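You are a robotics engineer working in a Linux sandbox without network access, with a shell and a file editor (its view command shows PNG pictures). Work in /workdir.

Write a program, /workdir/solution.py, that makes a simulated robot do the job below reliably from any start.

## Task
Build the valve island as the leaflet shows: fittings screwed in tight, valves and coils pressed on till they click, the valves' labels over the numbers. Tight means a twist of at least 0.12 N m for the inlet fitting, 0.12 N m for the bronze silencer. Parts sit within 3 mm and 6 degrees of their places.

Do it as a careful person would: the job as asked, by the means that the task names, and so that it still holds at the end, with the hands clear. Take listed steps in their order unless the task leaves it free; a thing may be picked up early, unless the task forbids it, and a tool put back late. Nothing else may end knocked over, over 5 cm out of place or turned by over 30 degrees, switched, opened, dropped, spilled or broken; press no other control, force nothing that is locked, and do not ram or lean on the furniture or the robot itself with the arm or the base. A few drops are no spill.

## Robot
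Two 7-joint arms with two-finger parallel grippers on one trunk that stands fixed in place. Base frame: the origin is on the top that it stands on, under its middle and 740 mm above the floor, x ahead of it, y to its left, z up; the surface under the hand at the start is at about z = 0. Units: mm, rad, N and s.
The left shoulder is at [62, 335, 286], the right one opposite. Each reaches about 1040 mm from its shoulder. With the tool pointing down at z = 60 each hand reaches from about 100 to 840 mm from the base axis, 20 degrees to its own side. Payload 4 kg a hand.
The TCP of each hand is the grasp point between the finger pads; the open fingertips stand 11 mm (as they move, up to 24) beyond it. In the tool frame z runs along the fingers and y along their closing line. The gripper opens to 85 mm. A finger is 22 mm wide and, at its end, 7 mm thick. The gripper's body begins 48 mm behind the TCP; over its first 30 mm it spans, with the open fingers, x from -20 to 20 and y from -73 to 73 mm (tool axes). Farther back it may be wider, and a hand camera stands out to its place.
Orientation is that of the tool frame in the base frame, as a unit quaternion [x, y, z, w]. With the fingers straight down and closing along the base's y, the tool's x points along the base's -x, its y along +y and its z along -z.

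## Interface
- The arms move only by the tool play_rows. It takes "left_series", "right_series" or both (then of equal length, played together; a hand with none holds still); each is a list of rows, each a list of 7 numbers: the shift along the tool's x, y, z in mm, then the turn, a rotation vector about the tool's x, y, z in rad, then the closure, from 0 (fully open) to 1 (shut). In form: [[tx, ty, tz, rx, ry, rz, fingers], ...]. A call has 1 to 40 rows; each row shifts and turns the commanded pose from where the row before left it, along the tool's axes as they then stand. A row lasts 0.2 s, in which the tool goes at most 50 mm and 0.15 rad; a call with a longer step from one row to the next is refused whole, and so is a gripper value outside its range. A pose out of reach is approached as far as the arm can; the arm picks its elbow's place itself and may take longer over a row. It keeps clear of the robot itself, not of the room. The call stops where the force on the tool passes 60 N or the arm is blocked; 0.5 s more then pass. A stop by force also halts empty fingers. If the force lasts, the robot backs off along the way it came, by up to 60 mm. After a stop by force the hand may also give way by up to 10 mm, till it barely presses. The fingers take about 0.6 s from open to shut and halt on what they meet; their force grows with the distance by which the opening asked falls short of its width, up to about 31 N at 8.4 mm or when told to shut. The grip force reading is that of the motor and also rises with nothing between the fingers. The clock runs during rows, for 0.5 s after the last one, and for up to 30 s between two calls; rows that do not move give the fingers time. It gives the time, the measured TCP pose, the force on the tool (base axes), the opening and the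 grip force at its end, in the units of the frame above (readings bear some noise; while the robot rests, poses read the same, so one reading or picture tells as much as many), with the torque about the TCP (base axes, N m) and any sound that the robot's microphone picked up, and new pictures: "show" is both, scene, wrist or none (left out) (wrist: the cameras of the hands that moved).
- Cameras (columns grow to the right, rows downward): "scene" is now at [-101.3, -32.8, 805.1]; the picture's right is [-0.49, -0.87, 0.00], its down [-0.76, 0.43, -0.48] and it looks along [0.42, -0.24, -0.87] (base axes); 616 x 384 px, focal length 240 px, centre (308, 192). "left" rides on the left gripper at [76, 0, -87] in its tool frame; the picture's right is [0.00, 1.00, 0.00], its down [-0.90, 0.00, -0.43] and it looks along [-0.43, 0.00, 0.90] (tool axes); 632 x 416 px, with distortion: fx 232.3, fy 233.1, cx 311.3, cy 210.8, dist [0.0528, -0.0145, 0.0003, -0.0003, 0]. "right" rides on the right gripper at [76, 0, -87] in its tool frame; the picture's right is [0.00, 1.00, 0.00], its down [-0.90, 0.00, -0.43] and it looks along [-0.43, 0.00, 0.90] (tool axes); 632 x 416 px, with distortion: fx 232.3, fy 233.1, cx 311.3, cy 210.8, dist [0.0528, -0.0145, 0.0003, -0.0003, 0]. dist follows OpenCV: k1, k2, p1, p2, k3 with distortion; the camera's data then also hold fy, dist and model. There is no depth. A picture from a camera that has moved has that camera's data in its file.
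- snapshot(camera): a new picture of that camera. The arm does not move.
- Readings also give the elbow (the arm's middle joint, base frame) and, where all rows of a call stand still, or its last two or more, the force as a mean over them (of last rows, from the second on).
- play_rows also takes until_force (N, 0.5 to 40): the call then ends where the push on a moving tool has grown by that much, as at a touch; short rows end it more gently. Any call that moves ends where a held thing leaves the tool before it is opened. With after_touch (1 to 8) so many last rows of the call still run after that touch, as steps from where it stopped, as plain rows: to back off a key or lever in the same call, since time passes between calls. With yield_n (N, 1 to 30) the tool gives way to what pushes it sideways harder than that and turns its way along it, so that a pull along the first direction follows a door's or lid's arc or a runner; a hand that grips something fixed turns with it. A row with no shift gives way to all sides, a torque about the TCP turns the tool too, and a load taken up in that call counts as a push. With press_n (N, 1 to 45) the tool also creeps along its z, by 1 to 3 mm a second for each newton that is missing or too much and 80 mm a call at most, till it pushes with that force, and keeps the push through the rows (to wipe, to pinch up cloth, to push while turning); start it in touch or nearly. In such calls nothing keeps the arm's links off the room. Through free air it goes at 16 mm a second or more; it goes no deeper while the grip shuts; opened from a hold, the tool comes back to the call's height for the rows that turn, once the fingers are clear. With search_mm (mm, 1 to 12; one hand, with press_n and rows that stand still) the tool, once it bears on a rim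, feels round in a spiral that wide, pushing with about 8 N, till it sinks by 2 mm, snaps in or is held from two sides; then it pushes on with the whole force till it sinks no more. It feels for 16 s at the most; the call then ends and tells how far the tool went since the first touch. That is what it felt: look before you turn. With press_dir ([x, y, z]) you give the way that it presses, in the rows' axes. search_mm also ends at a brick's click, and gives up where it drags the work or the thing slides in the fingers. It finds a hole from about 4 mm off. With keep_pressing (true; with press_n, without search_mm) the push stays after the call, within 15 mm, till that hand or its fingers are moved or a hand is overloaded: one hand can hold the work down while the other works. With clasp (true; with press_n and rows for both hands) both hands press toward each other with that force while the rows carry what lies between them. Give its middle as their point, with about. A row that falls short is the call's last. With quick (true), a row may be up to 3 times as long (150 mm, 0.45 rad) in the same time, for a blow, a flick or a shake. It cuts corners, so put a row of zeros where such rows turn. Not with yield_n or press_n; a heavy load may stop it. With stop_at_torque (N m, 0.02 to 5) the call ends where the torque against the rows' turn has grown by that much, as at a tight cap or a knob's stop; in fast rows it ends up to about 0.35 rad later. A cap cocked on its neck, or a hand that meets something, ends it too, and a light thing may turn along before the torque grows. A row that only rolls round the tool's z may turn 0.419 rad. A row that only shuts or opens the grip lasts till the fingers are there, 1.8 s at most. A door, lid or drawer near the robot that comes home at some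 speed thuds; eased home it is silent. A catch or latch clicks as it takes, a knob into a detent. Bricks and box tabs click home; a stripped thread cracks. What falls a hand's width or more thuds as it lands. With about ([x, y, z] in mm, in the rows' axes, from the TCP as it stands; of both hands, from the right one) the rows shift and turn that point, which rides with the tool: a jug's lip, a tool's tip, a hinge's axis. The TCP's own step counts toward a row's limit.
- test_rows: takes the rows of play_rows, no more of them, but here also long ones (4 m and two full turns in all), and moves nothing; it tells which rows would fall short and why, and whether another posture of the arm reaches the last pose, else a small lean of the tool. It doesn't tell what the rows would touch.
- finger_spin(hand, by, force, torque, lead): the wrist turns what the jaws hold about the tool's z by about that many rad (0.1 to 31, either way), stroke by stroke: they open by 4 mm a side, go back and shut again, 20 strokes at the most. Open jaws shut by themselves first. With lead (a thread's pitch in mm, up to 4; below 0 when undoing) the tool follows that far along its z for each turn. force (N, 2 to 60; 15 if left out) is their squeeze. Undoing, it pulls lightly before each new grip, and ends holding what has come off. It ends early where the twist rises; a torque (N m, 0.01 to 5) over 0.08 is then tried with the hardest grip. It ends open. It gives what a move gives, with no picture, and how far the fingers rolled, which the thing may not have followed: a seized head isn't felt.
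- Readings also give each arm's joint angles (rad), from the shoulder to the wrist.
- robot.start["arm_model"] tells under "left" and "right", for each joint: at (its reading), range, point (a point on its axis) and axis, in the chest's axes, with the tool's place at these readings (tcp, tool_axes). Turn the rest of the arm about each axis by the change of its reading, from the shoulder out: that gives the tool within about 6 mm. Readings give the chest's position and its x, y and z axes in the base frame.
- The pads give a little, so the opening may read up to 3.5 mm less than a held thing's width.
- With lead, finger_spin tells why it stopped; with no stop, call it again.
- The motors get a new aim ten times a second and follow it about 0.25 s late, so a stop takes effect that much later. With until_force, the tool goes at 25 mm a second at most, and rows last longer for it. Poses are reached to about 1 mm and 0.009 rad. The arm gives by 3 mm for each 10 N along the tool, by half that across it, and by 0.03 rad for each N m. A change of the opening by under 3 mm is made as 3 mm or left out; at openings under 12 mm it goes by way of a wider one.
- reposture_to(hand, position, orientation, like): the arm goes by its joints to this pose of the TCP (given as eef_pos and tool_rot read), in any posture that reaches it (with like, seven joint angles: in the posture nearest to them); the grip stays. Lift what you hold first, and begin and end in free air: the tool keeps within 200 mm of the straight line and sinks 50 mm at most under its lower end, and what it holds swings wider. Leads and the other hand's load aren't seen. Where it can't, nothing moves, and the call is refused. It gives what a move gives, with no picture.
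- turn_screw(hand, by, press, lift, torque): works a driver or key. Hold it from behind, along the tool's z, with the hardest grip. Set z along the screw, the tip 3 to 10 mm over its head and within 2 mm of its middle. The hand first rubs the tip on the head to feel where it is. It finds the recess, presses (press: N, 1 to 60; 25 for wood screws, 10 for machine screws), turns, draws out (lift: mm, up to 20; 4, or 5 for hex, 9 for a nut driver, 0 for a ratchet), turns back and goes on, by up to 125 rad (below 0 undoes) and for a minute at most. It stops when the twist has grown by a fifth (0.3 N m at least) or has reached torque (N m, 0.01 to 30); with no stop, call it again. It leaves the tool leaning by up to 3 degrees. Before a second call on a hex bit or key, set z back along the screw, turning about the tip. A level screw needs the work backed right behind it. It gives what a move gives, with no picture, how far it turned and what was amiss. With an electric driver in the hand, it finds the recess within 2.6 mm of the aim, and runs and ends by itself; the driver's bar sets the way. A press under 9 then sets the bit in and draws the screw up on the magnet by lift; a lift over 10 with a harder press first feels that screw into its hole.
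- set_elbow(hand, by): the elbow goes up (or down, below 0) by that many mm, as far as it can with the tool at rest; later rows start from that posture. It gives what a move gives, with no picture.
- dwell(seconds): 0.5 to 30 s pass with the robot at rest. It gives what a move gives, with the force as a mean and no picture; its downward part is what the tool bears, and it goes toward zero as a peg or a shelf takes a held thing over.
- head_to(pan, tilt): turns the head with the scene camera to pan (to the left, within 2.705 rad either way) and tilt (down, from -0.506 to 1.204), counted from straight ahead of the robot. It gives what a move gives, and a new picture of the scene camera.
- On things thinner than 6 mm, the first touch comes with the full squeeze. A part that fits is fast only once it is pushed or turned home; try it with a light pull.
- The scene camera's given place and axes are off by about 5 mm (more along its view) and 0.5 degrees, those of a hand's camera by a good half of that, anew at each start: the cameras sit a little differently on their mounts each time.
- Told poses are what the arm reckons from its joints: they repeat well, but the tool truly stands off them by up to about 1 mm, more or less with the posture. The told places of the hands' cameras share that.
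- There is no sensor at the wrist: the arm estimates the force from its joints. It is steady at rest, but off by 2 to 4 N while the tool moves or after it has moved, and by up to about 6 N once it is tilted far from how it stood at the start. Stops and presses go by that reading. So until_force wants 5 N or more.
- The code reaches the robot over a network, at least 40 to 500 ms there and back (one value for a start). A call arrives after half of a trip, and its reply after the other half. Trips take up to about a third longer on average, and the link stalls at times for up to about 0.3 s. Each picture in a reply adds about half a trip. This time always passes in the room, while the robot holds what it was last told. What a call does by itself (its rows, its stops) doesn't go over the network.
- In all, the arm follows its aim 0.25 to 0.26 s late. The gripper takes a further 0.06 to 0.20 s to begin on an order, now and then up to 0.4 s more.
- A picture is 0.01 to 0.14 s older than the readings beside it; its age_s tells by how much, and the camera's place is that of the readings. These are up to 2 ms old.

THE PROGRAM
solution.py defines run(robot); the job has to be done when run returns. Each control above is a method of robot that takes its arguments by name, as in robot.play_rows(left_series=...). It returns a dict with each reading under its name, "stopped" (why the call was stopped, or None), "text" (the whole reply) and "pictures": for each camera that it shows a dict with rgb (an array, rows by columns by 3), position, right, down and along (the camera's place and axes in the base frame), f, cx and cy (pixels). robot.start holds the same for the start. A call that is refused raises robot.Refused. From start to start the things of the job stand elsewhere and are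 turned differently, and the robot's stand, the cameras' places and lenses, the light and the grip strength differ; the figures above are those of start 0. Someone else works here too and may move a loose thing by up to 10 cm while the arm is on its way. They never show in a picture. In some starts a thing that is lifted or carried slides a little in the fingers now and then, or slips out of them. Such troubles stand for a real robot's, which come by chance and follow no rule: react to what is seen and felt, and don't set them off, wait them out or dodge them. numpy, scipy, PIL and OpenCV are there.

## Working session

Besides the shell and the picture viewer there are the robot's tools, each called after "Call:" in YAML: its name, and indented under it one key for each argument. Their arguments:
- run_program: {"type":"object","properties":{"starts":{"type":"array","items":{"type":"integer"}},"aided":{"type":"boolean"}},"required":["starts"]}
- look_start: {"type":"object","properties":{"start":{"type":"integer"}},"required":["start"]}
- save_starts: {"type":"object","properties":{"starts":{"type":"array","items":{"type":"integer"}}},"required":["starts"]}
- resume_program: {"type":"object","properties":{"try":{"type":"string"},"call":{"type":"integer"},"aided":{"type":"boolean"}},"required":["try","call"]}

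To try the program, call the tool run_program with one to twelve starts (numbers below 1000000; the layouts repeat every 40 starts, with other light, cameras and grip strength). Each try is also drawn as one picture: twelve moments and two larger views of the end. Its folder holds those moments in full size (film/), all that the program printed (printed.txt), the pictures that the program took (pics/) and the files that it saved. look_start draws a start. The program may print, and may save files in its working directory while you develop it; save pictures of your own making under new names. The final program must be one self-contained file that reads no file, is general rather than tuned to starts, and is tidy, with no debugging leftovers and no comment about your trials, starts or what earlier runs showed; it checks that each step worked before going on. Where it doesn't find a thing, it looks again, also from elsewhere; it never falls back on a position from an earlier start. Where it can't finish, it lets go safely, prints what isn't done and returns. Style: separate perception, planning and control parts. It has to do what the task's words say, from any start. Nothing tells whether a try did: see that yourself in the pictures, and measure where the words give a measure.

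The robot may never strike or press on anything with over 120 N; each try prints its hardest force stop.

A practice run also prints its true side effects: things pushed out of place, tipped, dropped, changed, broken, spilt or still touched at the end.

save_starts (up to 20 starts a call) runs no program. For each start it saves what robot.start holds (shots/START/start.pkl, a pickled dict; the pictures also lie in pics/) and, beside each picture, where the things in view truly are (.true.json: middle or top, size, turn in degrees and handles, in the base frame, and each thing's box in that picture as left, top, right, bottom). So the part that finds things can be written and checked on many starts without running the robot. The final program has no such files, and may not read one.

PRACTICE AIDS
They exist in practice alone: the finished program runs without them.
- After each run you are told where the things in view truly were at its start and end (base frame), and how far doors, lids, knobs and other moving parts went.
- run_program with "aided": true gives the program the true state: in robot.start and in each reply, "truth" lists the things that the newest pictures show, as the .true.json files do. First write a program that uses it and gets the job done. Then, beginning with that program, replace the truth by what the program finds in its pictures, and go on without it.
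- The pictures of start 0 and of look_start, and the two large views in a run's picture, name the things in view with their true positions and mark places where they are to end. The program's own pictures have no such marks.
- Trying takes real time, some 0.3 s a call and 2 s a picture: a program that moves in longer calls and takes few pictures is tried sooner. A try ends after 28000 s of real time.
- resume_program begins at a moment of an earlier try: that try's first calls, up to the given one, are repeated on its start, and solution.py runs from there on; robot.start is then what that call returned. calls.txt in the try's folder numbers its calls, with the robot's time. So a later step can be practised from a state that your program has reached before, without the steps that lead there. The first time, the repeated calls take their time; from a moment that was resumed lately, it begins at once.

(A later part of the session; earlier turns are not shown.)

Call:
run_program:
  starts: [204,82,88,89,97,98,99,100,102,103,104,106]
  aided: true

```text
start 204: the program ran to its end; ended at 1887 s after 798 calls; force stops 0; side effects: none; picture: runs/037_start204/film.png
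truly, at the start (base frame, mm): red valve middle [272.0, 244.0, 24.0], turned -178.0 degrees; white valve middle [84.0, 217.0, 10.0], turned -107.0 degrees; blue valve middle [364.0, 223.0, 10.0], turned 138.0 degrees; yellow valve middle [220.0, 394.0, 10.0], turned -147.0 degrees; green valve middle [266.0, 547.0, 10.0], turned -15.0 degrees; orange valve middle [497.0, 434.0, 10.0], turned -127.0 degrees; solenoid coil middle [229.0, -255.0, 11.0], turned 177.0 degrees; solenoid coil middle [328.0, 84.0, 11.0], turned 133.0 degrees; solenoid coil middle [138.0, -90.0, 11.0], turned 131.0 degrees; solenoid coil middle [142.0, 94.0, 11.0], turned -85.0 degrees; solenoid coil middle [289.0, -299.0, 11.0], turned -177.0 degrees; solenoid coil middle [413.0, 112.0, 11.0], turned 143.0 degrees; solenoid coil middle [258.0, -34.0, 11.0], turned -20.0 degrees; solenoid coil middle [30.0, -164.0, 11.0], turned 157.0 degrees; solenoid coil middle [555.0, -98.0, 11.0], turned 95.0 degrees; inlet fitting middle [-33.0, 89.0, 12.0], turned -8.0 degrees
truly, at the end (base frame, mm): red valve middle [215.0, 265.0, 54.0], turned -90.0 degrees; white valve middle [215.0, 227.0, 54.0], turned -90.0 degrees; blue valve middle [215.0, 189.0, 54.0], turned -90.0 degrees; yellow valve middle [215.0, 151.0, 54.0], turned -90.0 degrees; green valve middle [215.0, 113.0, 54.0], turned -90.0 degrees; orange valve middle [215.0, 75.0, 54.0], turned -90.0 degrees; solenoid coil middle [242.0, 75.0, 67.0], turned 148.0 degrees; solenoid coil middle [242.0, 265.0, 67.0], turned 163.0 degrees; solenoid coil middle [188.0, 189.0, 67.0], turned 70.0 degrees; solenoid coil middle [188.0, 265.0, 67.0], turned -115.0 degrees; solenoid coil middle [188.0, 75.0, 67.0], turned -178.0 degrees;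 solenoid coil middle [242.0, 227.0, 67.0], turned -157.0 degrees; solenoid coil middle [242.0, 189.0, 67.0], turned 11.0 degrees; solenoid coil middle [242.0, 151.0, 67.0], turned 127.0 degrees; solenoid coil middle [242.0, 113.0, 67.0], turned 124.0 degrees; inlet fitting middle [215.0, 313.0, 40.0], turned -164.0 degrees
The valve island is built.

start 82: the program ran to its end; ended at 1918 s after 864 calls; force stops 0; side effects: none; picture: runs/037_start82/film.png
truly, at the start (base frame, mm): red valve middle [362.0, 125.0, 10.0], turned 76.0 degrees; white valve middle [259.0, 302.0, 10.0], turned 31.0 degrees; blue valve middle [116.0, 163.0, 10.0], turned -143.0 degrees; yellow valve middle [437.0, -82.0, 10.0], turned 128.0 degrees; green valve middle [113.0, 20.0, 10.0], turned -115.0 degrees; orange valve middle [444.0, 343.0, 10.0], turned 109.0 degrees; solenoid coil middle [334.0, 22.0, 11.0], turned 132.0 degrees; solenoid coil middle [355.0, -427.0, 11.0], turned 22.0 degrees; solenoid coil middle [125.0, -86.0, 11.0], turned -147.0 degrees; solenoid coil middle [437.0, 25.0, 11.0], turned -41.0 degrees; solenoid coil middle [171.0, -88.0, 11.0], turned -62.0 degrees; solenoid coil middle [526.0, -331.0, 11.0], turned -1.0 degrees; solenoid coil middle [192.0, -37.0, 11.0], turned 72.0 degrees; solenoid coil middle [260.0, -252.0, 11.0], turned -168.0 degrees; solenoid coil middle [368.0, -217.0, 11.0], turned -68.0 degrees; inlet fitting middle [214.0, -317.0, 12.0], turned -62.0 degrees
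truly, at the end (base frame, mm): red valve middle [265.0, 65.0, 54.0], turned -90.0 degrees; white valve middle [265.0, 27.0, 54.0], turned -90.0 degrees; blue valve middle [265.0, -11.0, 54.0], turned -90.0 degrees; yellow valve middle [265.0, -49.0, 54.0], turned -90.0 degrees; green valve middle [265.0, -87.0, 54.0], turned -90.0 degrees; orange valve middle [265.0, -125.0, 54.0], turned -90.0 degrees; solenoid coil middle [238.0, 65.0, 67.0], turned 141.0 degrees; solenoid coil middle [292.0, -125.0, 67.0], turned 53.0 degrees; solenoid coil middle [292.0, 27.0, 67.0], turned -122.0 degrees; solenoid coil middle [292.0, -10.0, 67.0], turned -41.0 degrees; solenoid coil middle [292.0, 65.0, 67.0], turned -92.0 degrees; solenoid coil middle [292.0, -87.0, 67.0], turned 120.0 degrees; solenoid coil middle [194.0, 6.0, 10.0], turned -37.0 degrees; solenoid coil middle [292.0, -49.0, 67.0], turned -138.0 degrees; solenoid coil middle [238.0, -11.0, 67.0], turned -67.0 degrees; inlet fitting middle [265.0, 113.0, 40.0], turned 176.0 degrees
Gave up: too many setbacks with the front coil at station 6

start 88: the program ran to its end; ended at 1764 s after 672 calls; force stops 0; side effects: none; picture: runs/037_start88/film.png
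truly, at the start (base frame, mm): red valve middle [438.0, 106.0, 10.0], turned 161.0 degrees; white valve middle [297.0, 468.0, 10.0], turned 93.0 degrees; blue valve middle [162.0, 251.0, 10.0], turned -117.0 degrees; yellow valve middle [441.0, 236.0, 10.0], turned 56.0 degrees; green valve middle [292.0, 293.0, 10.0], turned 7.0 degrees; orange valve middle [505.0, 365.0, 10.0], turned 150.0 degrees; solenoid coil middle [195.0, -107.0, 11.0], turned 164.0 degrees; solenoid coil middle [261.0, -191.0, 11.0], turned 20.0 degrees; solenoid coil middle [529.0, -261.0, 11.0], turned 34.0 degrees; solenoid coil middle [199.0, 97.0, 11.0], turned 92.0 degrees; solenoid coil middle [62.0, -120.0, 11.0], turned -46.0 degrees; solenoid coil middle [329.0, -312.0, 11.0], turned 5.0 degrees; solenoid coil middle [153.0, 18.0, 11.0], turned 160.0 degrees; solenoid coil middle [374.0, -181.0, 11.0], turned 31.0 degrees; solenoid coil middle [439.0, -95.0, 11.0], turned -139.0 degrees; inlet fitting middle [376.0, -286.0, 12.0], turned 151.0 degrees
truly, at the end (base frame, mm): red valve middle [265.0, 165.0, 54.0], turned -90.0 degrees; white valve middle [265.0, 127.0, 54.0], turned -90.0 degrees; blue valve middle [265.0, 89.0, 54.0], turned -90.0 degrees; yellow valve middle [265.0, 51.0, 54.0], turned -90.0 degrees; green valve middle [265.0, 13.0, 54.0], turned -90.0 degrees; orange valve middle [265.0, -25.0, 54.0], turned -90.0 degrees; solenoid coil middle [292.0, 165.0, 67.0], turned 104.0 degrees; solenoid coil middle [238.0, 89.0, 67.0], turned 20.0 degrees; solenoid coil middle [238.0, -25.0, 67.0], turned 94.0 degrees; solenoid coil middle [238.0, 165.0, 67.0], turned 93.0 degrees; solenoid coil middle [292.0, 51.0, 67.0], turned -17.0 degrees; solenoid coil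 middle [292.0, -25.0, 67.0], turned 34.0 degrees; solenoid coil middle [292.0, 127.0, 67.0], turned 99.0 degrees; solenoid coil middle [292.0, 13.0, 67.0], turned 30.0 degrees; solenoid coil middle [292.0, 89.0, 67.0], turned -139.0 degrees; inlet fitting middle [265.0, 213.0, 40.0], turned -67.0 degrees
The valve island is built.

start 89: the program ran to its end; ended at 1860 s after 721 calls; force stops 0; side effects: none; picture: runs/037_start89/film.png
truly, at the start (base frame, mm): red valve middle [323.0, 115.0, 10.0], turned -56.0 degrees; white valve middle [128.0, -80.0, 10.0], turned -49.0 degrees; blue valve middle [526.0, 154.0, 10.0], turned 94.0 degrees; yellow valve middle [418.0, 91.0, 10.0], turned -96.0 degrees; green valve middle [267.0, 270.0, 10.0], turned 49.0 degrees; orange valve middle [117.0, 100.0, 10.0], turned 113.0 degrees; solenoid coil middle [213.0, -504.0, 11.0], turned -72.0 degrees; solenoid coil middle [347.0, -248.0, 11.0], turned -94.0 degrees; solenoid coil middle [203.0, -570.0, 11.0], turned -53.0 degrees; solenoid coil middle [194.0, -299.0, 11.0], turned 45.0 degrees; solenoid coil middle [358.0, -332.0, 11.0], turned 115.0 degrees; solenoid coil middle [123.0, -223.0, 11.0], turned -43.0 degrees; solenoid coil middle [264.0, -461.0, 11.0], turned 6.0 degrees; solenoid coil middle [412.0, -205.0, 11.0], turned -72.0 degrees; inlet fitting middle [409.0, -78.0, 12.0], turned 11.0 degrees; bronze silencer middle [539.0, -461.0, 11.0], turned -56.0 degrees
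truly, at the end (base frame, mm): red valve middle [265.0, -35.0, 54.0], turned -90.0 degrees; white valve middle [265.0, -73.0, 54.0], turned -90.0 degrees; blue valve middle [265.0, -111.0, 54.0], turned -90.0 degrees; yellow valve middle [265.0, -149.0, 54.0], turned -90.0 degrees; green valve middle [265.0, -187.0, 54.0], turned -90.0 degrees; orange valve middle [265.0, -225.0, 54.0], turned -90.0 degrees; solenoid coil middle [292.0, -225.0, 67.0], turned 19.0 degrees; solenoid coil middle [292.0, -35.0, 67.0], turned -64.0 degrees; solenoid coil middle [238.0, -225.0, 67.0], turned 8.0 degrees; solenoid coil middle [238.0, -111.0, 67.0], turned 14.0 degrees; solenoid coil middle [292.0, -111.0, 67.0], turned 85.0 degrees; solenoid coil middle [292.0, -73.0, 67.0], turned 21.0 degrees; solenoid coil middle [292.0, -187.0, 67.0], turned 96.0 degrees; solenoid coil middle [238.0, -35.0, 67.0], turned -102.0 degrees; solenoid coil middle [292.0, -149.0, 67.0], turned -132.0 degrees; inlet fitting middle [265.0, 13.0, 40.0], turned 131.0 degrees
The valve island is built.

start 97: the program ran to its end; ended at 1652 s after 695 calls; force stops 0; side effects: none; picture: runs/037_start97/film.png
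truly, at the start (base frame, mm): red valve middle [392.0, 246.0, 10.0], turned 70.0 degrees; white valve middle [126.0, 219.0, 10.0], turned -68.0 degrees; blue valve middle [373.0, 90.0, 10.0], turned -24.0 degrees; yellow valve middle [353.0, 486.0, 10.0], turned 4.0 degrees; green valve middle [303.0, 378.0, 10.0], turned 166.0 degrees; orange valve middle [401.0, 376.0, 10.0], turned -50.0 degrees; solenoid coil middle [193.0, 137.0, 11.0], turned -72.0 degrees; solenoid coil middle [191.0, -109.0, 11.0], turned 176.0 degrees; solenoid coil middle [646.0, -148.0, 11.0], turned -56.0 degrees; solenoid coil middle [317.0, -194.0, 11.0], turned 102.0 degrees; solenoid coil middle [459.0, -341.0, 11.0], turned 8.0 degrees; solenoid coil middle [100.0, -211.0, 11.0], turned 29.0 degrees; solenoid coil middle [339.0, -80.0, 11.0], turned -124.0 degrees; solenoid coil middle [195.0, 87.0, 11.0], turned 33.0 degrees; solenoid coil middle [173.0, -331.0, 11.0], turned 96.0 degrees; inlet fitting middle [162.0, -35.0, 12.0], turned -68.0 degrees
truly, at the end (base frame, mm): red valve middle [265.0, 165.0, 54.0], turned -90.0 degrees; white valve middle [265.0, 127.0, 54.0], turned -90.0 degrees; blue valve middle [265.0, 89.0, 54.0], turned -90.0 degrees; yellow valve middle [265.0, 51.0, 54.0], turned -90.0 degrees; green valve middle [265.0, 13.0, 54.0], turned -90.0 degrees; orange valve middle [265.0, -25.0, 54.0], turned -90.0 degrees; solenoid coil middle [238.0, 165.0, 67.0], turned -72.0 degrees; solenoid coil middle [292.0, 165.0, 67.0], turned 111.0 degrees; solenoid coil middle [292.0, -25.0, 67.0], turned 4.0 degrees; solenoid coil middle [238.0, 89.0, 67.0], turned 102.0 degrees; solenoid coil middle [238.0, -25.0, 67.0], turned -51.0 degrees; solenoid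 coil middle [292.0, 51.0, 67.0], turned 90.0 degrees; solenoid coil middle [292.0, 89.0, 67.0], turned -63.0 degrees; solenoid coil middle [292.0, 127.0, 67.0], turned -27.0 degrees; solenoid coil middle [292.0, 13.0, 67.0], turned 96.0 degrees; inlet fitting middle [265.0, 213.0, 40.0], turned 128.0 degrees
The valve island is built.

start 98: the program ran to its end; ended at 1758 s after 752 calls; force stops 0; side effects: none; picture: runs/037_start98/film.png
truly, at the start (base frame, mm): red valve middle [82.0, 217.0, 10.0], turned -37.0 degrees; white valve middle [215.0, 482.0, 10.0], turned 11.0 degrees; blue valve middle [372.0, 65.0, 10.0], turned -66.0 degrees; yellow valve middle [181.0, 302.0, 10.0], turned -136.0 degrees; green valve middle [441.0, 248.0, 10.0], turned -114.0 degrees; orange valve middle [412.0, 364.0, 10.0], turned 116.0 degrees; solenoid coil middle [209.0, -363.0, 11.0], turned 177.0 degrees; solenoid coil middle [139.0, -93.0, 11.0], turned 9.0 degrees; solenoid coil middle [298.0, -356.0, 11.0], turned 139.0 degrees; solenoid coil middle [357.0, -123.0, 11.0], turned 5.0 degrees; solenoid coil middle [124.0, -236.0, 11.0], turned 179.0 degrees; solenoid coil middle [589.0, -216.0, 11.0], turned 16.0 degrees; solenoid coil middle [123.0, 50.0, 11.0], turned -73.0 degrees; solenoid coil middle [142.0, -47.0, 11.0], turned -80.0 degrees; solenoid coil middle [438.0, 2.0, 11.0], turned 4.0 degrees; inlet fitting middle [378.0, -21.0, 12.0], turned 56.0 degrees
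truly, at the end (base frame, mm): red valve middle [265.0, 165.0, 54.0], turned -90.0 degrees; white valve middle [265.0, 127.0, 54.0], turned -90.0 degrees; blue valve middle [265.0, 89.0, 54.0], turned -90.0 degrees; yellow valve middle [265.0, 51.0, 54.0], turned -90.0 degrees; green valve middle [265.0, 13.0, 54.0], turned -90.0 degrees; orange valve middle [265.0, -25.0, 54.0], turned -90.0 degrees; solenoid coil middle [238.0, -25.0, 67.0], turned -123.0 degrees; solenoid coil middle [238.0, 89.0, 67.0], turned 40.0 degrees; solenoid coil middle [292.0, -25.0, 67.0], turned -101.0 degrees; solenoid coil middle [292.0, 89.0, 67.0], turned 35.0 degrees; solenoid coil middle [292.0, 51.0, 67.0], turned -152.0 degrees; solenoid coil middle [292.0, 13.0, 67.0], turned 16.0 degrees; solenoid coil middle [292.0, 127.0, 67.0], turned -103.0 degrees; solenoid coil middle [292.0, 165.0, 67.0], turned -171.0 degrees; solenoid coil middle [238.0, 165.0, 67.0], turned 35.0 degrees; inlet fitting middle [265.0, 213.0, 40.0], turned 135.0 degrees
The valve island is built.

start 99: the program ran to its end; ended at 1706 s after 776 calls; force stops 0; side effects: none; picture: runs/037_start99/film.png
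truly, at the start (base frame, mm): red valve middle [420.0, 262.0, 10.0], turned -81.0 degrees; white valve middle [290.0, 554.0, 10.0], turned -95.0 degrees; blue valve middle [148.0, 399.0, 10.0], turned 135.0 degrees; yellow valve middle [160.0, 156.0, 10.0], turned -89.0 degrees; green valve middle [66.0, 173.0, 10.0], turned 159.0 degrees; solenoid coil middle [130.0, -185.0, 11.0], turned 147.0 degrees; solenoid coil middle [393.0, 138.0, 11.0], turned 75.0 degrees; solenoid coil middle [340.0, 126.0, 11.0], turned 60.0 degrees; solenoid coil middle [412.0, 185.0, 11.0], turned 66.0 degrees; solenoid coil middle [356.0, -99.0, 11.0], turned 93.0 degrees; solenoid coil middle [340.0, -40.0, 11.0], turned 129.0 degrees; solenoid coil middle [435.0, 34.0, 11.0], turned -128.0 degrees; solenoid coil middle [286.0, -178.0, 11.0], turned -122.0 degrees; solenoid coil middle [318.0, -133.0, 11.0], turned 87.0 degrees; inlet fitting middle [280.0, -309.0, 12.0], turned -134.0 degrees; bronze silencer middle [259.0, -98.0, 11.0], turned -152.0 degrees
truly, at the end (base frame, mm): red valve middle [265.0, 265.0, 54.0], turned -90.0 degrees; white valve middle [265.0, 227.0, 54.0], turned -90.0 degrees; blue valve middle [265.0, 189.0, 54.0], turned -90.0 degrees; yellow valve middle [265.0, 151.0, 54.0], turned -90.0 degrees; green valve middle [265.0, 113.0, 54.0], turned -90.0 degrees; orange valve middle [265.0, 75.0, 54.0], turned -90.0 degrees; solenoid coil middle [238.0, 75.0, 67.0], turned 147.0 degrees; solenoid coil middle [292.0, 227.0, 67.0], turned 112.0 degrees; solenoid coil middle [292.0, 265.0, 67.0], turned 37.0 degrees; solenoid coil middle [238.0, 265.0, 67.0], turned 118.0 degrees; solenoid coil middle [292.0, 150.0, 67.0], turned 155.0 degrees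; solenoid coil middle [238.0, 189.0, 67.0], turned -172.0 degrees; solenoid coil middle [292.0, 189.0, 67.0], turned -98.0 degrees; solenoid coil middle [292.0, 75.0, 67.0], turned -122.0 degrees; solenoid coil middle [292.0, 113.0, 67.0], turned 87.0 degrees; inlet fitting middle [265.0, 313.0, 40.0], turned 124.0 degrees
The valve island is built.

start 100: the program ran to its end; ended at 1966 s after 768 calls; force stops 0; side effects: none; picture: runs/037_start100/film.png
truly, at the start (base frame, mm): red valve middle [411.0, 206.0, 10.0], turned 173.0 degrees; blue valve middle [385.0, 325.0, 10.0], turned 159.0 degrees; yellow valve middle [267.0, 444.0, 10.0], turned -89.0 degrees; green valve middle [92.0, 186.0, 10.0], turned -119.0 degrees; orange valve middle [395.0, 565.0, 10.0], turned 126.0 degrees; solenoid coil middle [328.0, 10.0, 11.0], turned -41.0 degrees; solenoid coil middle [486.0, -206.0, 11.0], turned 172.0 degrees; solenoid coil middle [197.0, 194.0, 11.0], turned -116.0 degrees; solenoid coil middle [374.0, -109.0, 11.0], turned -116.0 degrees; solenoid coil middle [401.0, -238.0, 11.0], turned -72.0 degrees; solenoid coil middle [95.0, -100.0, 11.0], turned 34.0 degrees; solenoid coil middle [338.0, 54.0, 11.0], turned 0.0 degrees; solenoid coil middle [337.0, 221.0, 11.0], turned 96.0 degrees; inlet fitting middle [135.0, -217.0, 12.0], turned -79.0 degrees; bronze silencer middle [304.0, -85.0, 11.0], turned 78.0 degrees; bronze silencer middle [387.0, 10.0, 11.0], turned -76.0 degrees
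truly, at the end (base frame, mm): red valve middle [265.0, 265.0, 54.0], turned -90.0 degrees; white valve middle [265.0, 227.0, 54.0], turned -90.0 degrees; blue valve middle [265.0, 189.0, 54.0], turned -90.0 degrees; yellow valve middle [265.0, 151.0, 54.0], turned -90.0 degrees; green valve middle [265.0, 113.0, 54.0], turned -90.0 degrees; orange valve middle [265.0, 75.0, 54.0], turned -90.0 degrees; solenoid coil middle [292.0, 190.0, 67.0], turned 22.0 degrees; solenoid coil middle [238.0, 189.0, 67.0], turned 82.0 degrees; solenoid coil middle [238.0, 75.0, 67.0], turned -161.0 degrees; solenoid coil middle [292.0, 227.0, 67.0], turned -175.0 degrees; solenoid coil middle [292.0, 151.0, 67.0], turned -116.0 degrees; solenoid coil middle [292.0, 75.0, 67.0], turned -74.0 degrees; solenoid coil middle [292.0, 113.0, 67.0], turned 48.0 degrees; solenoid coil middle [292.0, 265.0, 67.0], turned -32.0 degrees; solenoid coil middle [238.0, 265.0, 67.0], turned 104.0 degrees; inlet fitting middle [265.0, 313.0, 40.0], turned 177.0 degrees
The valve island is built.

start 102: the program ran to its end; ended at 1593 s after 681 calls; force stops 0; side effects: none; picture: runs/037_start102/film.png
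truly, at the start (base frame, mm): red valve middle [212.0, 235.0, 10.0], turned 20.0 degrees; white valve middle [-3.0, 223.0, 10.0], turned 106.0 degrees; blue valve middle [371.0, 101.0, 10.0], turned 163.0 degrees; yellow valve middle [314.0, -136.0, 10.0], turned 95.0 degrees; green valve middle [303.0, 74.0, 10.0], turned -82.0 degrees; orange valve middle [346.0, 232.0, 10.0], turned 48.0 degrees; solenoid coil middle [339.0, -30.0, 11.0], turned -154.0 degrees; solenoid coil middle [373.0, -102.0, 11.0], turned -168.0 degrees; solenoid coil middle [289.0, -229.0, 11.0], turned -83.0 degrees; solenoid coil middle [43.0, -181.0, 11.0], turned 14.0 degrees; solenoid coil middle [417.0, -447.0, 11.0], turned -53.0 degrees; solenoid coil middle [302.0, -302.0, 11.0], turned -58.0 degrees; solenoid coil middle [373.0, 17.0, 11.0], turned -148.0 degrees; solenoid coil middle [329.0, -230.0, 11.0], turned -74.0 degrees; solenoid coil middle [467.0, -324.0, 11.0], turned 91.0 degrees; inlet fitting middle [215.0, -252.0, 12.0], turned 130.0 degrees
truly, at the end (base frame, mm): red valve middle [215.0, 65.0, 54.0], turned -90.0 degrees; white valve middle [215.0, 27.0, 54.0], turned -90.0 degrees; blue valve middle [215.0, -11.0, 54.0], turned -90.0 degrees; yellow valve middle [215.0, -49.0, 54.0], turned -90.0 degrees; green valve middle [215.0, -87.0, 54.0], turned -90.0 degrees; orange valve middle [215.0, -125.0, 54.0], turned -90.0 degrees; solenoid coil middle [188.0, 65.0, 67.0], turned -154.0 degrees; solenoid coil middle [242.0, -11.0, 67.0], turned -138.0 degrees; solenoid coil middle [242.0, 65.0, 67.0], turned -83.0 degrees; solenoid coil middle [242.0, -49.0, 67.0], turned 44.0 degrees; solenoid coil middle [188.0, -125.0, 67.0], turned -113.0 degrees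; solenoid coil middle [242.0, -87.0, 67.0], turned -28.0 degrees; solenoid coil middle [242.0, 27.0, 67.0], turned -119.0 degrees; solenoid coil middle [188.0, -11.0, 67.0], turned -45.0 degrees; solenoid coil middle [242.0, -125.0, 67.0], turned 28.0 degrees; inlet fitting middle [215.0, 113.0, 40.0], turned -152.0 degrees
The valve island is built.

start 103: the program ran to its end; ended at 1974 s after 876 calls; force stops 0; side effects: none; picture: runs/037_start103/film.png
truly, at the start (base frame, mm): red valve middle [387.0, 134.0, 10.0], turned 119.0 degrees; blue valve middle [138.0, 77.0, 10.0], turned 148.0 degrees; yellow valve middle [550.0, 261.0, 10.0], turned 64.0 degrees; green valve middle [299.0, 410.0, 10.0], turned -26.0 degrees; orange valve middle [167.0, 182.0, 10.0], turned 134.0 degrees; solenoid coil middle [110.0, -45.0, 11.0], turned -78.0 degrees; solenoid coil middle [395.0, 42.0, 11.0], turned 42.0 degrees; solenoid coil middle [325.0, -66.0, 11.0], turned -71.0 degrees; solenoid coil middle [273.0, -471.0, 11.0], turned -25.0 degrees; solenoid coil middle [186.0, -149.0, 11.0], turned -120.0 degrees; solenoid coil middle [357.0, -328.0, 11.0], turned -5.0 degrees; solenoid coil middle [482.0, -260.0, 11.0], turned 144.0 degrees; solenoid coil middle [338.0, -285.0, 11.0], turned -94.0 degrees; solenoid coil middle [444.0, -416.0, 11.0], turned 14.0 degrees; inlet fitting middle [375.0, -18.0, 12.0], turned 85.0 degrees; bronze silencer middle [75.0, -177.0, 11.0], turned -168.0 degrees
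truly, at the end (base frame, mm): red valve middle [265.0, 115.0, 54.0], turned -90.0 degrees; white valve middle [265.0, 77.0, 54.0], turned -90.0 degrees; blue valve middle [265.0, 39.0, 54.0], turned -90.0 degrees; yellow valve middle [265.0, 1.0, 54.0], turned -90.0 degrees; green valve middle [265.0, -37.0, 54.0], turned -90.0 degrees; orange valve middle [265.0, -75.0, 54.0], turned -90.0 degrees; solenoid coil middle [292.0, 77.0, 67.0], turned -107.0 degrees; solenoid coil middle [238.0, 115.0, 67.0], turned 72.0 degrees; solenoid coil middle [292.0, 114.0, 67.0], turned -72.0 degrees; solenoid coil middle [238.0, -75.0, 67.0], turned 35.0 degrees; solenoid coil middle [292.0, 39.0, 67.0], turned -90.0 degrees; solenoid coil middle [292.0, 1.0, 67.0], turned -5.0 degrees; solenoid coil middle [292.0, -37.0, 67.0], turned -154.0 degrees; solenoid coil middle [238.0, 39.0, 67.0], turned -124.0 degrees; solenoid coil middle [292.0, -75.0, 67.0], turned -15.0 degrees; inlet fitting middle [265.0, 163.0, 40.0], turned -30.0 degrees
The valve island is built.

start 104: the program ran to its end; ended at 1500 s after 638 calls; force stops 0; side effects: none; picture: runs/037_start104/film.png
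truly, at the start (base frame, mm): red valve middle [218.0, 458.0, 10.0], turned -154.0 degrees; white valve middle [251.0, 341.0, 10.0], turned 118.0 degrees; blue valve middle [185.0, 187.0, 10.0], turned 150.0 degrees; yellow valve middle [80.0, 86.0, 10.0], turned -62.0 degrees; green valve middle [360.0, 434.0, 10.0], turned -109.0 degrees; orange valve middle [436.0, 35.0, 10.0], turned 174.0 degrees; solenoid coil middle [239.0, -401.0, 11.0], turned 106.0 degrees; solenoid coil middle [259.0, -230.0, 11.0], turned 74.0 degrees; solenoid coil middle [185.0, 21.0, 11.0], turned -103.0 degrees; solenoid coil middle [342.0, -320.0, 11.0], turned -149.0 degrees; solenoid coil middle [440.0, -66.0, 11.0], turned -23.0 degrees; solenoid coil middle [602.0, -228.0, 11.0], turned 15.0 degrees; solenoid coil middle [124.0, -260.0, 11.0], turned -111.0 degrees; solenoid coil middle [330.0, 35.0, 11.0], turned 138.0 degrees; solenoid coil middle [322.0, -209.0, 11.0], turned -17.0 degrees; inlet fitting middle [523.0, -214.0, 12.0], turned 146.0 degrees
truly, at the end (base frame, mm): red valve middle [265.0, 165.0, 54.0], turned -90.0 degrees; white valve middle [265.0, 127.0, 54.0], turned -90.0 degrees; blue valve middle [265.0, 89.0, 54.0], turned -90.0 degrees; yellow valve middle [265.0, 51.0, 54.0], turned -90.0 degrees; green valve middle [265.0, 13.0, 54.0], turned -90.0 degrees; orange valve middle [265.0, -25.0, 54.0], turned -90.0 degrees; solenoid coil middle [238.0, -25.0, 67.0], turned 75.0 degrees; solenoid coil middle [238.0, 89.0, 67.0], turned 134.0 degrees; solenoid coil middle [238.0, 165.0, 67.0], turned -134.0 degrees; solenoid coil middle [292.0, 13.0, 67.0], turned -180.0 degrees; solenoid coil middle [292.0, 127.0, 67.0], turned 6.0 degrees;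 solenoid coil middle [292.0, -25.0, 67.0], turned -76.0 degrees; solenoid coil middle [292.0, 51.0, 67.0], turned -51.0 degrees; solenoid coil middle [292.0, 165.0, 67.0], turned 169.0 degrees; solenoid coil middle [292.0, 89.0, 67.0], turned 43.0 degrees; inlet fitting middle [265.0, 213.0, 40.0], turned -3.0 degrees
The valve island is built.

start 106: the program ran to its end; ended at 1682 s after 652 calls; force stops 0; side effects: none; picture: runs/037_start106/film.png
truly, at the start (base frame, mm): red valve middle [392.0, 318.0, 10.0], turned -81.0 degrees; white valve middle [332.0, 150.0, 10.0], turned 94.0 degrees; blue valve middle [379.0, 51.0, 10.0], turned 72.0 degrees; yellow valve middle [186.0, 441.0, 10.0], turned -158.0 degrees; green valve middle [460.0, 439.0, 10.0], turned 30.0 degrees; orange valve middle [53.0, 217.0, 10.0], turned -111.0 degrees; solenoid coil middle [350.0, -171.0, 11.0], turned -26.0 degrees; solenoid coil middle [96.0, 88.0, 11.0], turned -143.0 degrees; solenoid coil middle [127.0, -198.0, 11.0], turned 43.0 degrees; solenoid coil middle [335.0, -336.0, 11.0], turned -57.0 degrees; solenoid coil middle [261.0, -102.0, 11.0], turned 74.0 degrees; solenoid coil middle [517.0, -331.0, 11.0], turned -173.0 degrees; solenoid coil middle [458.0, -38.0, 11.0], turned -105.0 degrees; solenoid coil middle [500.0, -110.0, 11.0], turned -4.0 degrees; solenoid coil middle [370.0, -27.0, 11.0], turned -119.0 degrees; inlet fitting middle [406.0, 136.0, 12.0], turned -175.0 degrees
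truly, at the end (base frame, mm): red valve middle [265.0, 215.0, 54.0], turned -90.0 degrees; white valve middle [265.0, 177.0, 54.0], turned -90.0 degrees; blue valve middle [265.0, 139.0, 54.0], turned -90.0 degrees; yellow valve middle [186.0, 441.0, 10.0], turned -158.0 degrees; green valve middle [460.0, 439.0, 10.0], turned 30.0 degrees; orange valve middle [53.0, 217.0, 10.0], turned -111.0 degrees; solenoid coil middle [350.0, -171.0, 11.0], turned -26.0 degrees; solenoid coil middle [96.0, 88.0, 11.0], turned -143.0 degrees; solenoid coil middle [127.0, -198.0, 11.0], turned 43.0 degrees; solenoid coil middle [335.0, -336.0, 11.0], turned -57.0 degrees; solenoid coil middle [261.0, -102.0, 11.0], turned 74.0 degrees; solenoid coil middle [517.0, -331.0, 11.0], turned -173.0 degrees; solenoid coil middle [458.0, -38.0, 11.0], turned -105.0 degrees; solenoid coil middle [500.0, -110.0, 11.0], turned -4.0 degrees; solenoid coil middle [370.0, -27.0, 11.0], turned -119.0 degrees; inlet fitting middle [265.0, 263.0, 40.0], turned -144.0 degrees
Gave up: too many setbacks with the yellow valve at station 4
```

```bash
cd /workdir; for s in 204 82 88 89 97 98 99 100 102 103 104 106; do echo "== $s: $(grep -c 'Setback' runs/037_start$s/log.txt)"; grep 'Setback' runs/037_start$s/log.txt | sed 's/>> Setback: //' | cut -c1-70 | sort | uniq -c | sort -rn | tr '\n' ';' | tr -s ' '; echo; done
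```

```text
== 204: 0

== 82: 27
 13 no coil can be brought to its seat; 11 the coil wants another grasp; 2 the right hand fell short: stopped in row 4 (right hand): the held thi; 1 the left hand fell short: stopped in row 4 (left hand): the held thing;
== 88: 3
 1 the silencer wants another grasp; 1 the fingers missed the silencer; 1 the coil wants another grasp;
== 89: 3
 1 the white valve wants another grasp; 1 the right hand fell short: stopped in row 14 (right hand): the held th; 1 the left hand fell short: stopped in row 4 (left hand): the held thing;
== 97: 1
 1 the coil wants another grasp;
== 98: 1
 1 the silencer wants another grasp;
== 99: 3
 1 the left hand fell short: stopped in row 5 (left hand): the held thing; 1 the fingers missed the silencer; 1 the blue valve wants another grasp;
== 100: 8
 3 the right hand fell short: stopped in row 4 (right hand): the held thi; 1 the right hand fell short: stopped in row 5 (right hand): the held thi; 1 the right hand fell short: stopped in row 1 (right hand): the held thi; 1 the fingers missed the coil; 1 the fingers missed the blue valve; 1 the coil wants another grasp;
== 102: 1
 1 the coil wants another grasp;
== 103: 7
 2 the left arm did not reach its posture: stopped (left hand): the held ; 1 the silencer wants another grasp; 1 the right hand fell short: stopped in row 1 (right hand): the held thi; 1 the right arm did not reach its posture: stopped (right hand): the hel; 1 the left hand fell short: stopped in row 4 (left hand): the held thing; 1 the blue valve is not where it was;
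== 104: 0

== 106: 26
 24 the fingers met something by the yellow valve; 1 the silencer wants another grasp; 1 the fingers missed the blue valve;
```

```bash
cd /workdir && awk '/blue valve at station 3 is fitted/{f=1} f' runs/037_start106/log.txt | cut -c1-230 | head -70
```

```text
>> The blue valve at station 3 is fitted.
TAKE yellow valve [180.5 463.2  10. ] z[0.23, -0.97, 0.0] x-167 right tool [167.7 404.8  24. ] z[-0.19, 0.8, -0.57] x103 w 9 16 -> upright [ 235. -215.    0.] label 1.5 cpu 118
  410 1284 play r [287.9 139.2 129.1] w 24.1 F [-2.1, -1.2, -0.8]
  411 1293 repo r [180.4 352.9 301.5] w 24.1 F [-0.8, -3.1, -1.9]
  412 1296 play r [180.2 353.4  60.7] w 24.1 F [-1.3, -3.3, -1.3]
  413 view r [187.9 327.1 173.7] cpu 118
  414 1298 play r [175.9 367.5  51.1] w 24.1 F [-0.6, -3.6, -1.6]
  415 1301 play r [170.6 391.4  33.4] w 24.1 F [-1.4, -2.8, -1.5] {'until_force': 7} {'right hand out of reach, approached as far as the arm can': "row 9 (row 9: the arm would meet the robot's body; short by 4.0 mm and 0.0 rad)"}
  416 1302 play r [170.7 391.4  33.6] w 24.1 F [-1.5, -2.8, -1.6] {'until_force': 7} {'right hand out of reach, approached as far as the arm can': "row 1 (row 1: the arm would meet the robot's body; short by 3.0 mm and 0.0 rad)"}
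>> Setback: the fingers met something by the yellow valve
  417 1303 play r [179.6 350.9  62.8] w 24.1 F [-1.1, -3.3, -2.3]
  418 view r [187.3 324.5 175.8] cpu 119
TAKE yellow valve [179.4 463.1  10. ] z[0.23, -0.97, 0.0] x-167 right tool [166.5 404.7  24. ] z[-0.19, 0.8, -0.57] x103 w 9 16 -> upright [ 235. -215.    0.] label 3.1 cpu 120
  420 1307 play r [179.9 351.3 101.9] w 24.1 F [-0.8, -4.6, -1.6]
  421 1308 repo r [178.4 353.  101. ] w 24.1 F [-1.9, -4.2, -0.6]
  422 1310 play r [179.4 353.1  61.6] w 24.1 F [-1.1, -3.3, -0.9]
  423 view r [187.1 326.8 174.6] cpu 120
  424 1312 play r [176.  366.8  51.3] w 24.1 F [-1.4, -3.9, -2.0]
  425 1315 play r [170.4 389.6  34.6] w 24.1 F [-0.9, -3.7, -0.9] {'until_force': 7} {'right hand out of reach, approached as far as the arm can': "row 9 (row 9: the arm would meet the robot's body; short by 4.0 mm and 0.0 rad)"}
  426 1316 play r [170.5 389.6  34.8] w 24.1 F [-0.9, -3.8, -0.9] {'until_force': 7} {'right hand out of reach, approached as far as the arm can': "row 1 (row 1: the arm would meet the robot's body; short by 4.0 mm and 0.0 rad)"}
>> Setback: the fingers met something by the yellow valve
  427 1317 play r [180.2 350.   63.6] w 24.1 F [-1.5, -2.0, -1.8]
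  428 view r [187.9 323.7 176.6] cpu 121
TAKE yellow valve [179.4 462.6  10. ] z[0.24, -0.97, 0.0] x-166 right tool [166.8 405.3  27.1] z[-0.17, 0.69, -0.71] x104 w 9 7 -> upright [ 235. -215.    0.] label 3.1 cpu 122
  430 1321 play r [180.2 350.2  63. ] w 15.8 F [-1.4, -2.6, -2.3]
  431 1323 play r [180.  349.7 103.3] w 15.8 F [-1.1, -2.9, -2.5]
  432 1325 repo r [177.7 360.5 113.3] w 15.8 F [-1.9, -3.1, -1.9]
  433 1326 play r [177.8 360.9  72.8] w 15.8 F [-1.0, -3.3, -1.3]
  434 view r [181.2 353.7 188.8] cpu 122
  435 1329 play r [173.9 372.6  60.1] w 15.8 F [-0.2, -2.7, -0.9]
  436 1330 play r [172.4 380.5  53.2] w 15.8 F [-1.1, -2.9, -1.5] {'until_force': 7} {'right hand out of reach, approached as far as the arm can': "row 4 (row 4: the arm would meet the robot's body; short by 4.0 mm and 0.0 rad)"}
  437 1331 play r [172.5 380.5  53.3] w 15.8 F [-1.2, -2.8, -1.4] {'until_force': 7} {'right hand out of reach, approached as far as the arm can': "row 1 (row 1: the arm would meet the robot's body; short by 4.0 mm and 0.0 rad)"}
>> Setback: the fingers met something by the yellow valve
  438 1333 play r [180.3 346.3  88.8] w 15.8 F [-1.1, -3.2, -1.5]
  439 view r [183.7 339.4 204.9] cpu 123
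TAKE yellow valve [180.  463.2  10. ] z[0.22, -0.97, 0.0] x-167 right tool [166.8 404.9  24. ] z[-0.18, 0.8, -0.57] x103 w 9 7 -> upright [ 235. -215.    0.] label 3.5 cpu 124
  441 1337 repo r [179.1 352.8 100.8] w 15.8 F [-0.3, -2.3, -2.4]
  442 1339 play r [179.6 353.3  60.5] w 15.8 F [-0.8, -3.1, -1.7]
  443 view r [187.2 327.1 173.6] cpu 124
  444 1341 play r [175.4 366.3  51.2] w 15.8 F [-0.7, -3.3, -1.3]
  445 1344 play r [170.1 389.6  34.3] w 15.8 F [-1.5, -3.8, -1.4] {'until_force': 7} {'right hand out of reach, approached as far as the arm can': "row 9 (row 9: the arm would meet the robot's body; short by 4.0 mm and 0.0 rad)"}
  446 1345 play r [170.2 389.7  34.7] w 15.8 F [-1.6, -3.8, -1.4] {'until_force': 7} {'right hand out of reach, approached as far as the arm can': "row 1 (row 1: the arm would meet the robot's body; short by 4.0 mm and 0.0 rad)"}
>> Setback: the fingers met something by the yellow valve
  447 1346 play r [179.9 348.6  63.5] w 15.8 F [-0.7, -2.6, -1.3]
  448 view r [187.5 322.3 176.6] cpu 125
TAKE yellow valve [180.4 462.3  10. ] z[0.23, -0.97, 0.0] x-167 right tool [167.8 401.7  30.6] z[-0.16, 0.69, -0.71] x103 w 9 7 -> upright [ 235. -215.    0.] label 3.1 cpu 126
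  450 1350 play r [179.  349.1 103.6] w 15.8 F [-0.9, -3.3, -2.6]
  451 1353 repo r [179.  356.7 116.8] w 15.8 F [-0.3, -3.7, -1.2]
  452 1354 play r [178.1 357.1  77.4] w 15.8 F [-0.4, -3.3, -1.2]
  453 view r [181.  350.1 193.5] cpu 126
  454 1356 play r [174.7 370.7  64.7] w 15.8 F [-1.4, -3.0, -1.6]
  455 1358 play r [172.6 379.4  54.4] w 15.8 F [-1.0, -2.0, -1.4] {'until_force': 7} {'right hand out of reach, approached as far as the arm can': "row 5 (row 5: the arm would meet the robot's body; short by 4.0 mm and 0.0 rad)"}
  456 1359 play r [172.7 379.4  54.6] w 15.8 F [-0.9, -2.1, -1.5] {'until_force': 7} {'right hand out of reach, approached as far as the arm can': "row 1 (row 1: the arm would meet the robot's body; short by 4.0 mm and 0.0 rad)"}
>> Setback: the fingers met something by the yellow valve
  457 1361 play r [180.6 345.2  89.7] w 15.8 F [-1.1, -1.9, -1.9]
  458 view r [183.4 338.2 205.8] cpu 127
TAKE yellow valve [179.3 463.1  10. ] z[0.23, -0.97, 0.0] x-167 right tool [166.  406.   27.1] z[-0.16, 0.69, -0.71] x-77 w 9 7 -> upright [ 235. -215.    0.] label 3.5 cpu 128
  460 1374 repo r [176.3 360.8 113.1] w 15.8 F [-1.4, -3.6, -1.3]
  461 1375 play r [176.5 361.   72.9] w 15.8 F [-0.9, -2.8, -0.4]
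  462 view r [202.3 247.8  79.9] cpu 128
  463 1378 play r [174.  373.7  61. ] w 15.8 F [-0.5, -2.3, -1.3]
  464 1379 play r [173.  375.6  58.5] w 15.8 F [-1.3, -2.4, -0.6] {'until_force': 7} {'right hand out of reach, approached as far as the arm can': "row 2 (row 2: the arm would meet the robot's body; short by 4.0 mm and 0.0 rad)"}
  465 1380 play r [173.  375.6  58.6] w 15.8 F [-1.4, -2.4, -0.6] {'until_force': 7} {'right hand out of reach, approached as far as the arm can': "row 1 (row 1: the arm would meet the robot's body; short by 4.0 mm and 0.0 rad)"}
>> Setback: the fingers met something by the yellow valve
  466 1381 play r [180.7 340.8  93.5] w 15.8 F [-0.8, -3.3, -1.1]
  467 view r [204.  227.1 100.6] cpu 129
TAKE yellow valve [180.4 463.7  10. ] z[0.21, -0.98, 0.0] x-168 right tool [166.8 403.4  30.6] z[-0.15, 0.69, -0.71] x-78 w 9 7 -> upright [ 585. -235.    0.] label 1.5 cpu 130
  469 1386 repo r [176.4 358.4 116.8] w 15.8 F [-0.5, -3.3, -1.5]
  470 1387 play r [176.3 358.7  76.2] w 15.8 F [-0.8, -3.4, -1.2]
  471 view r [199.6 245.   83.3] cpu 130
```

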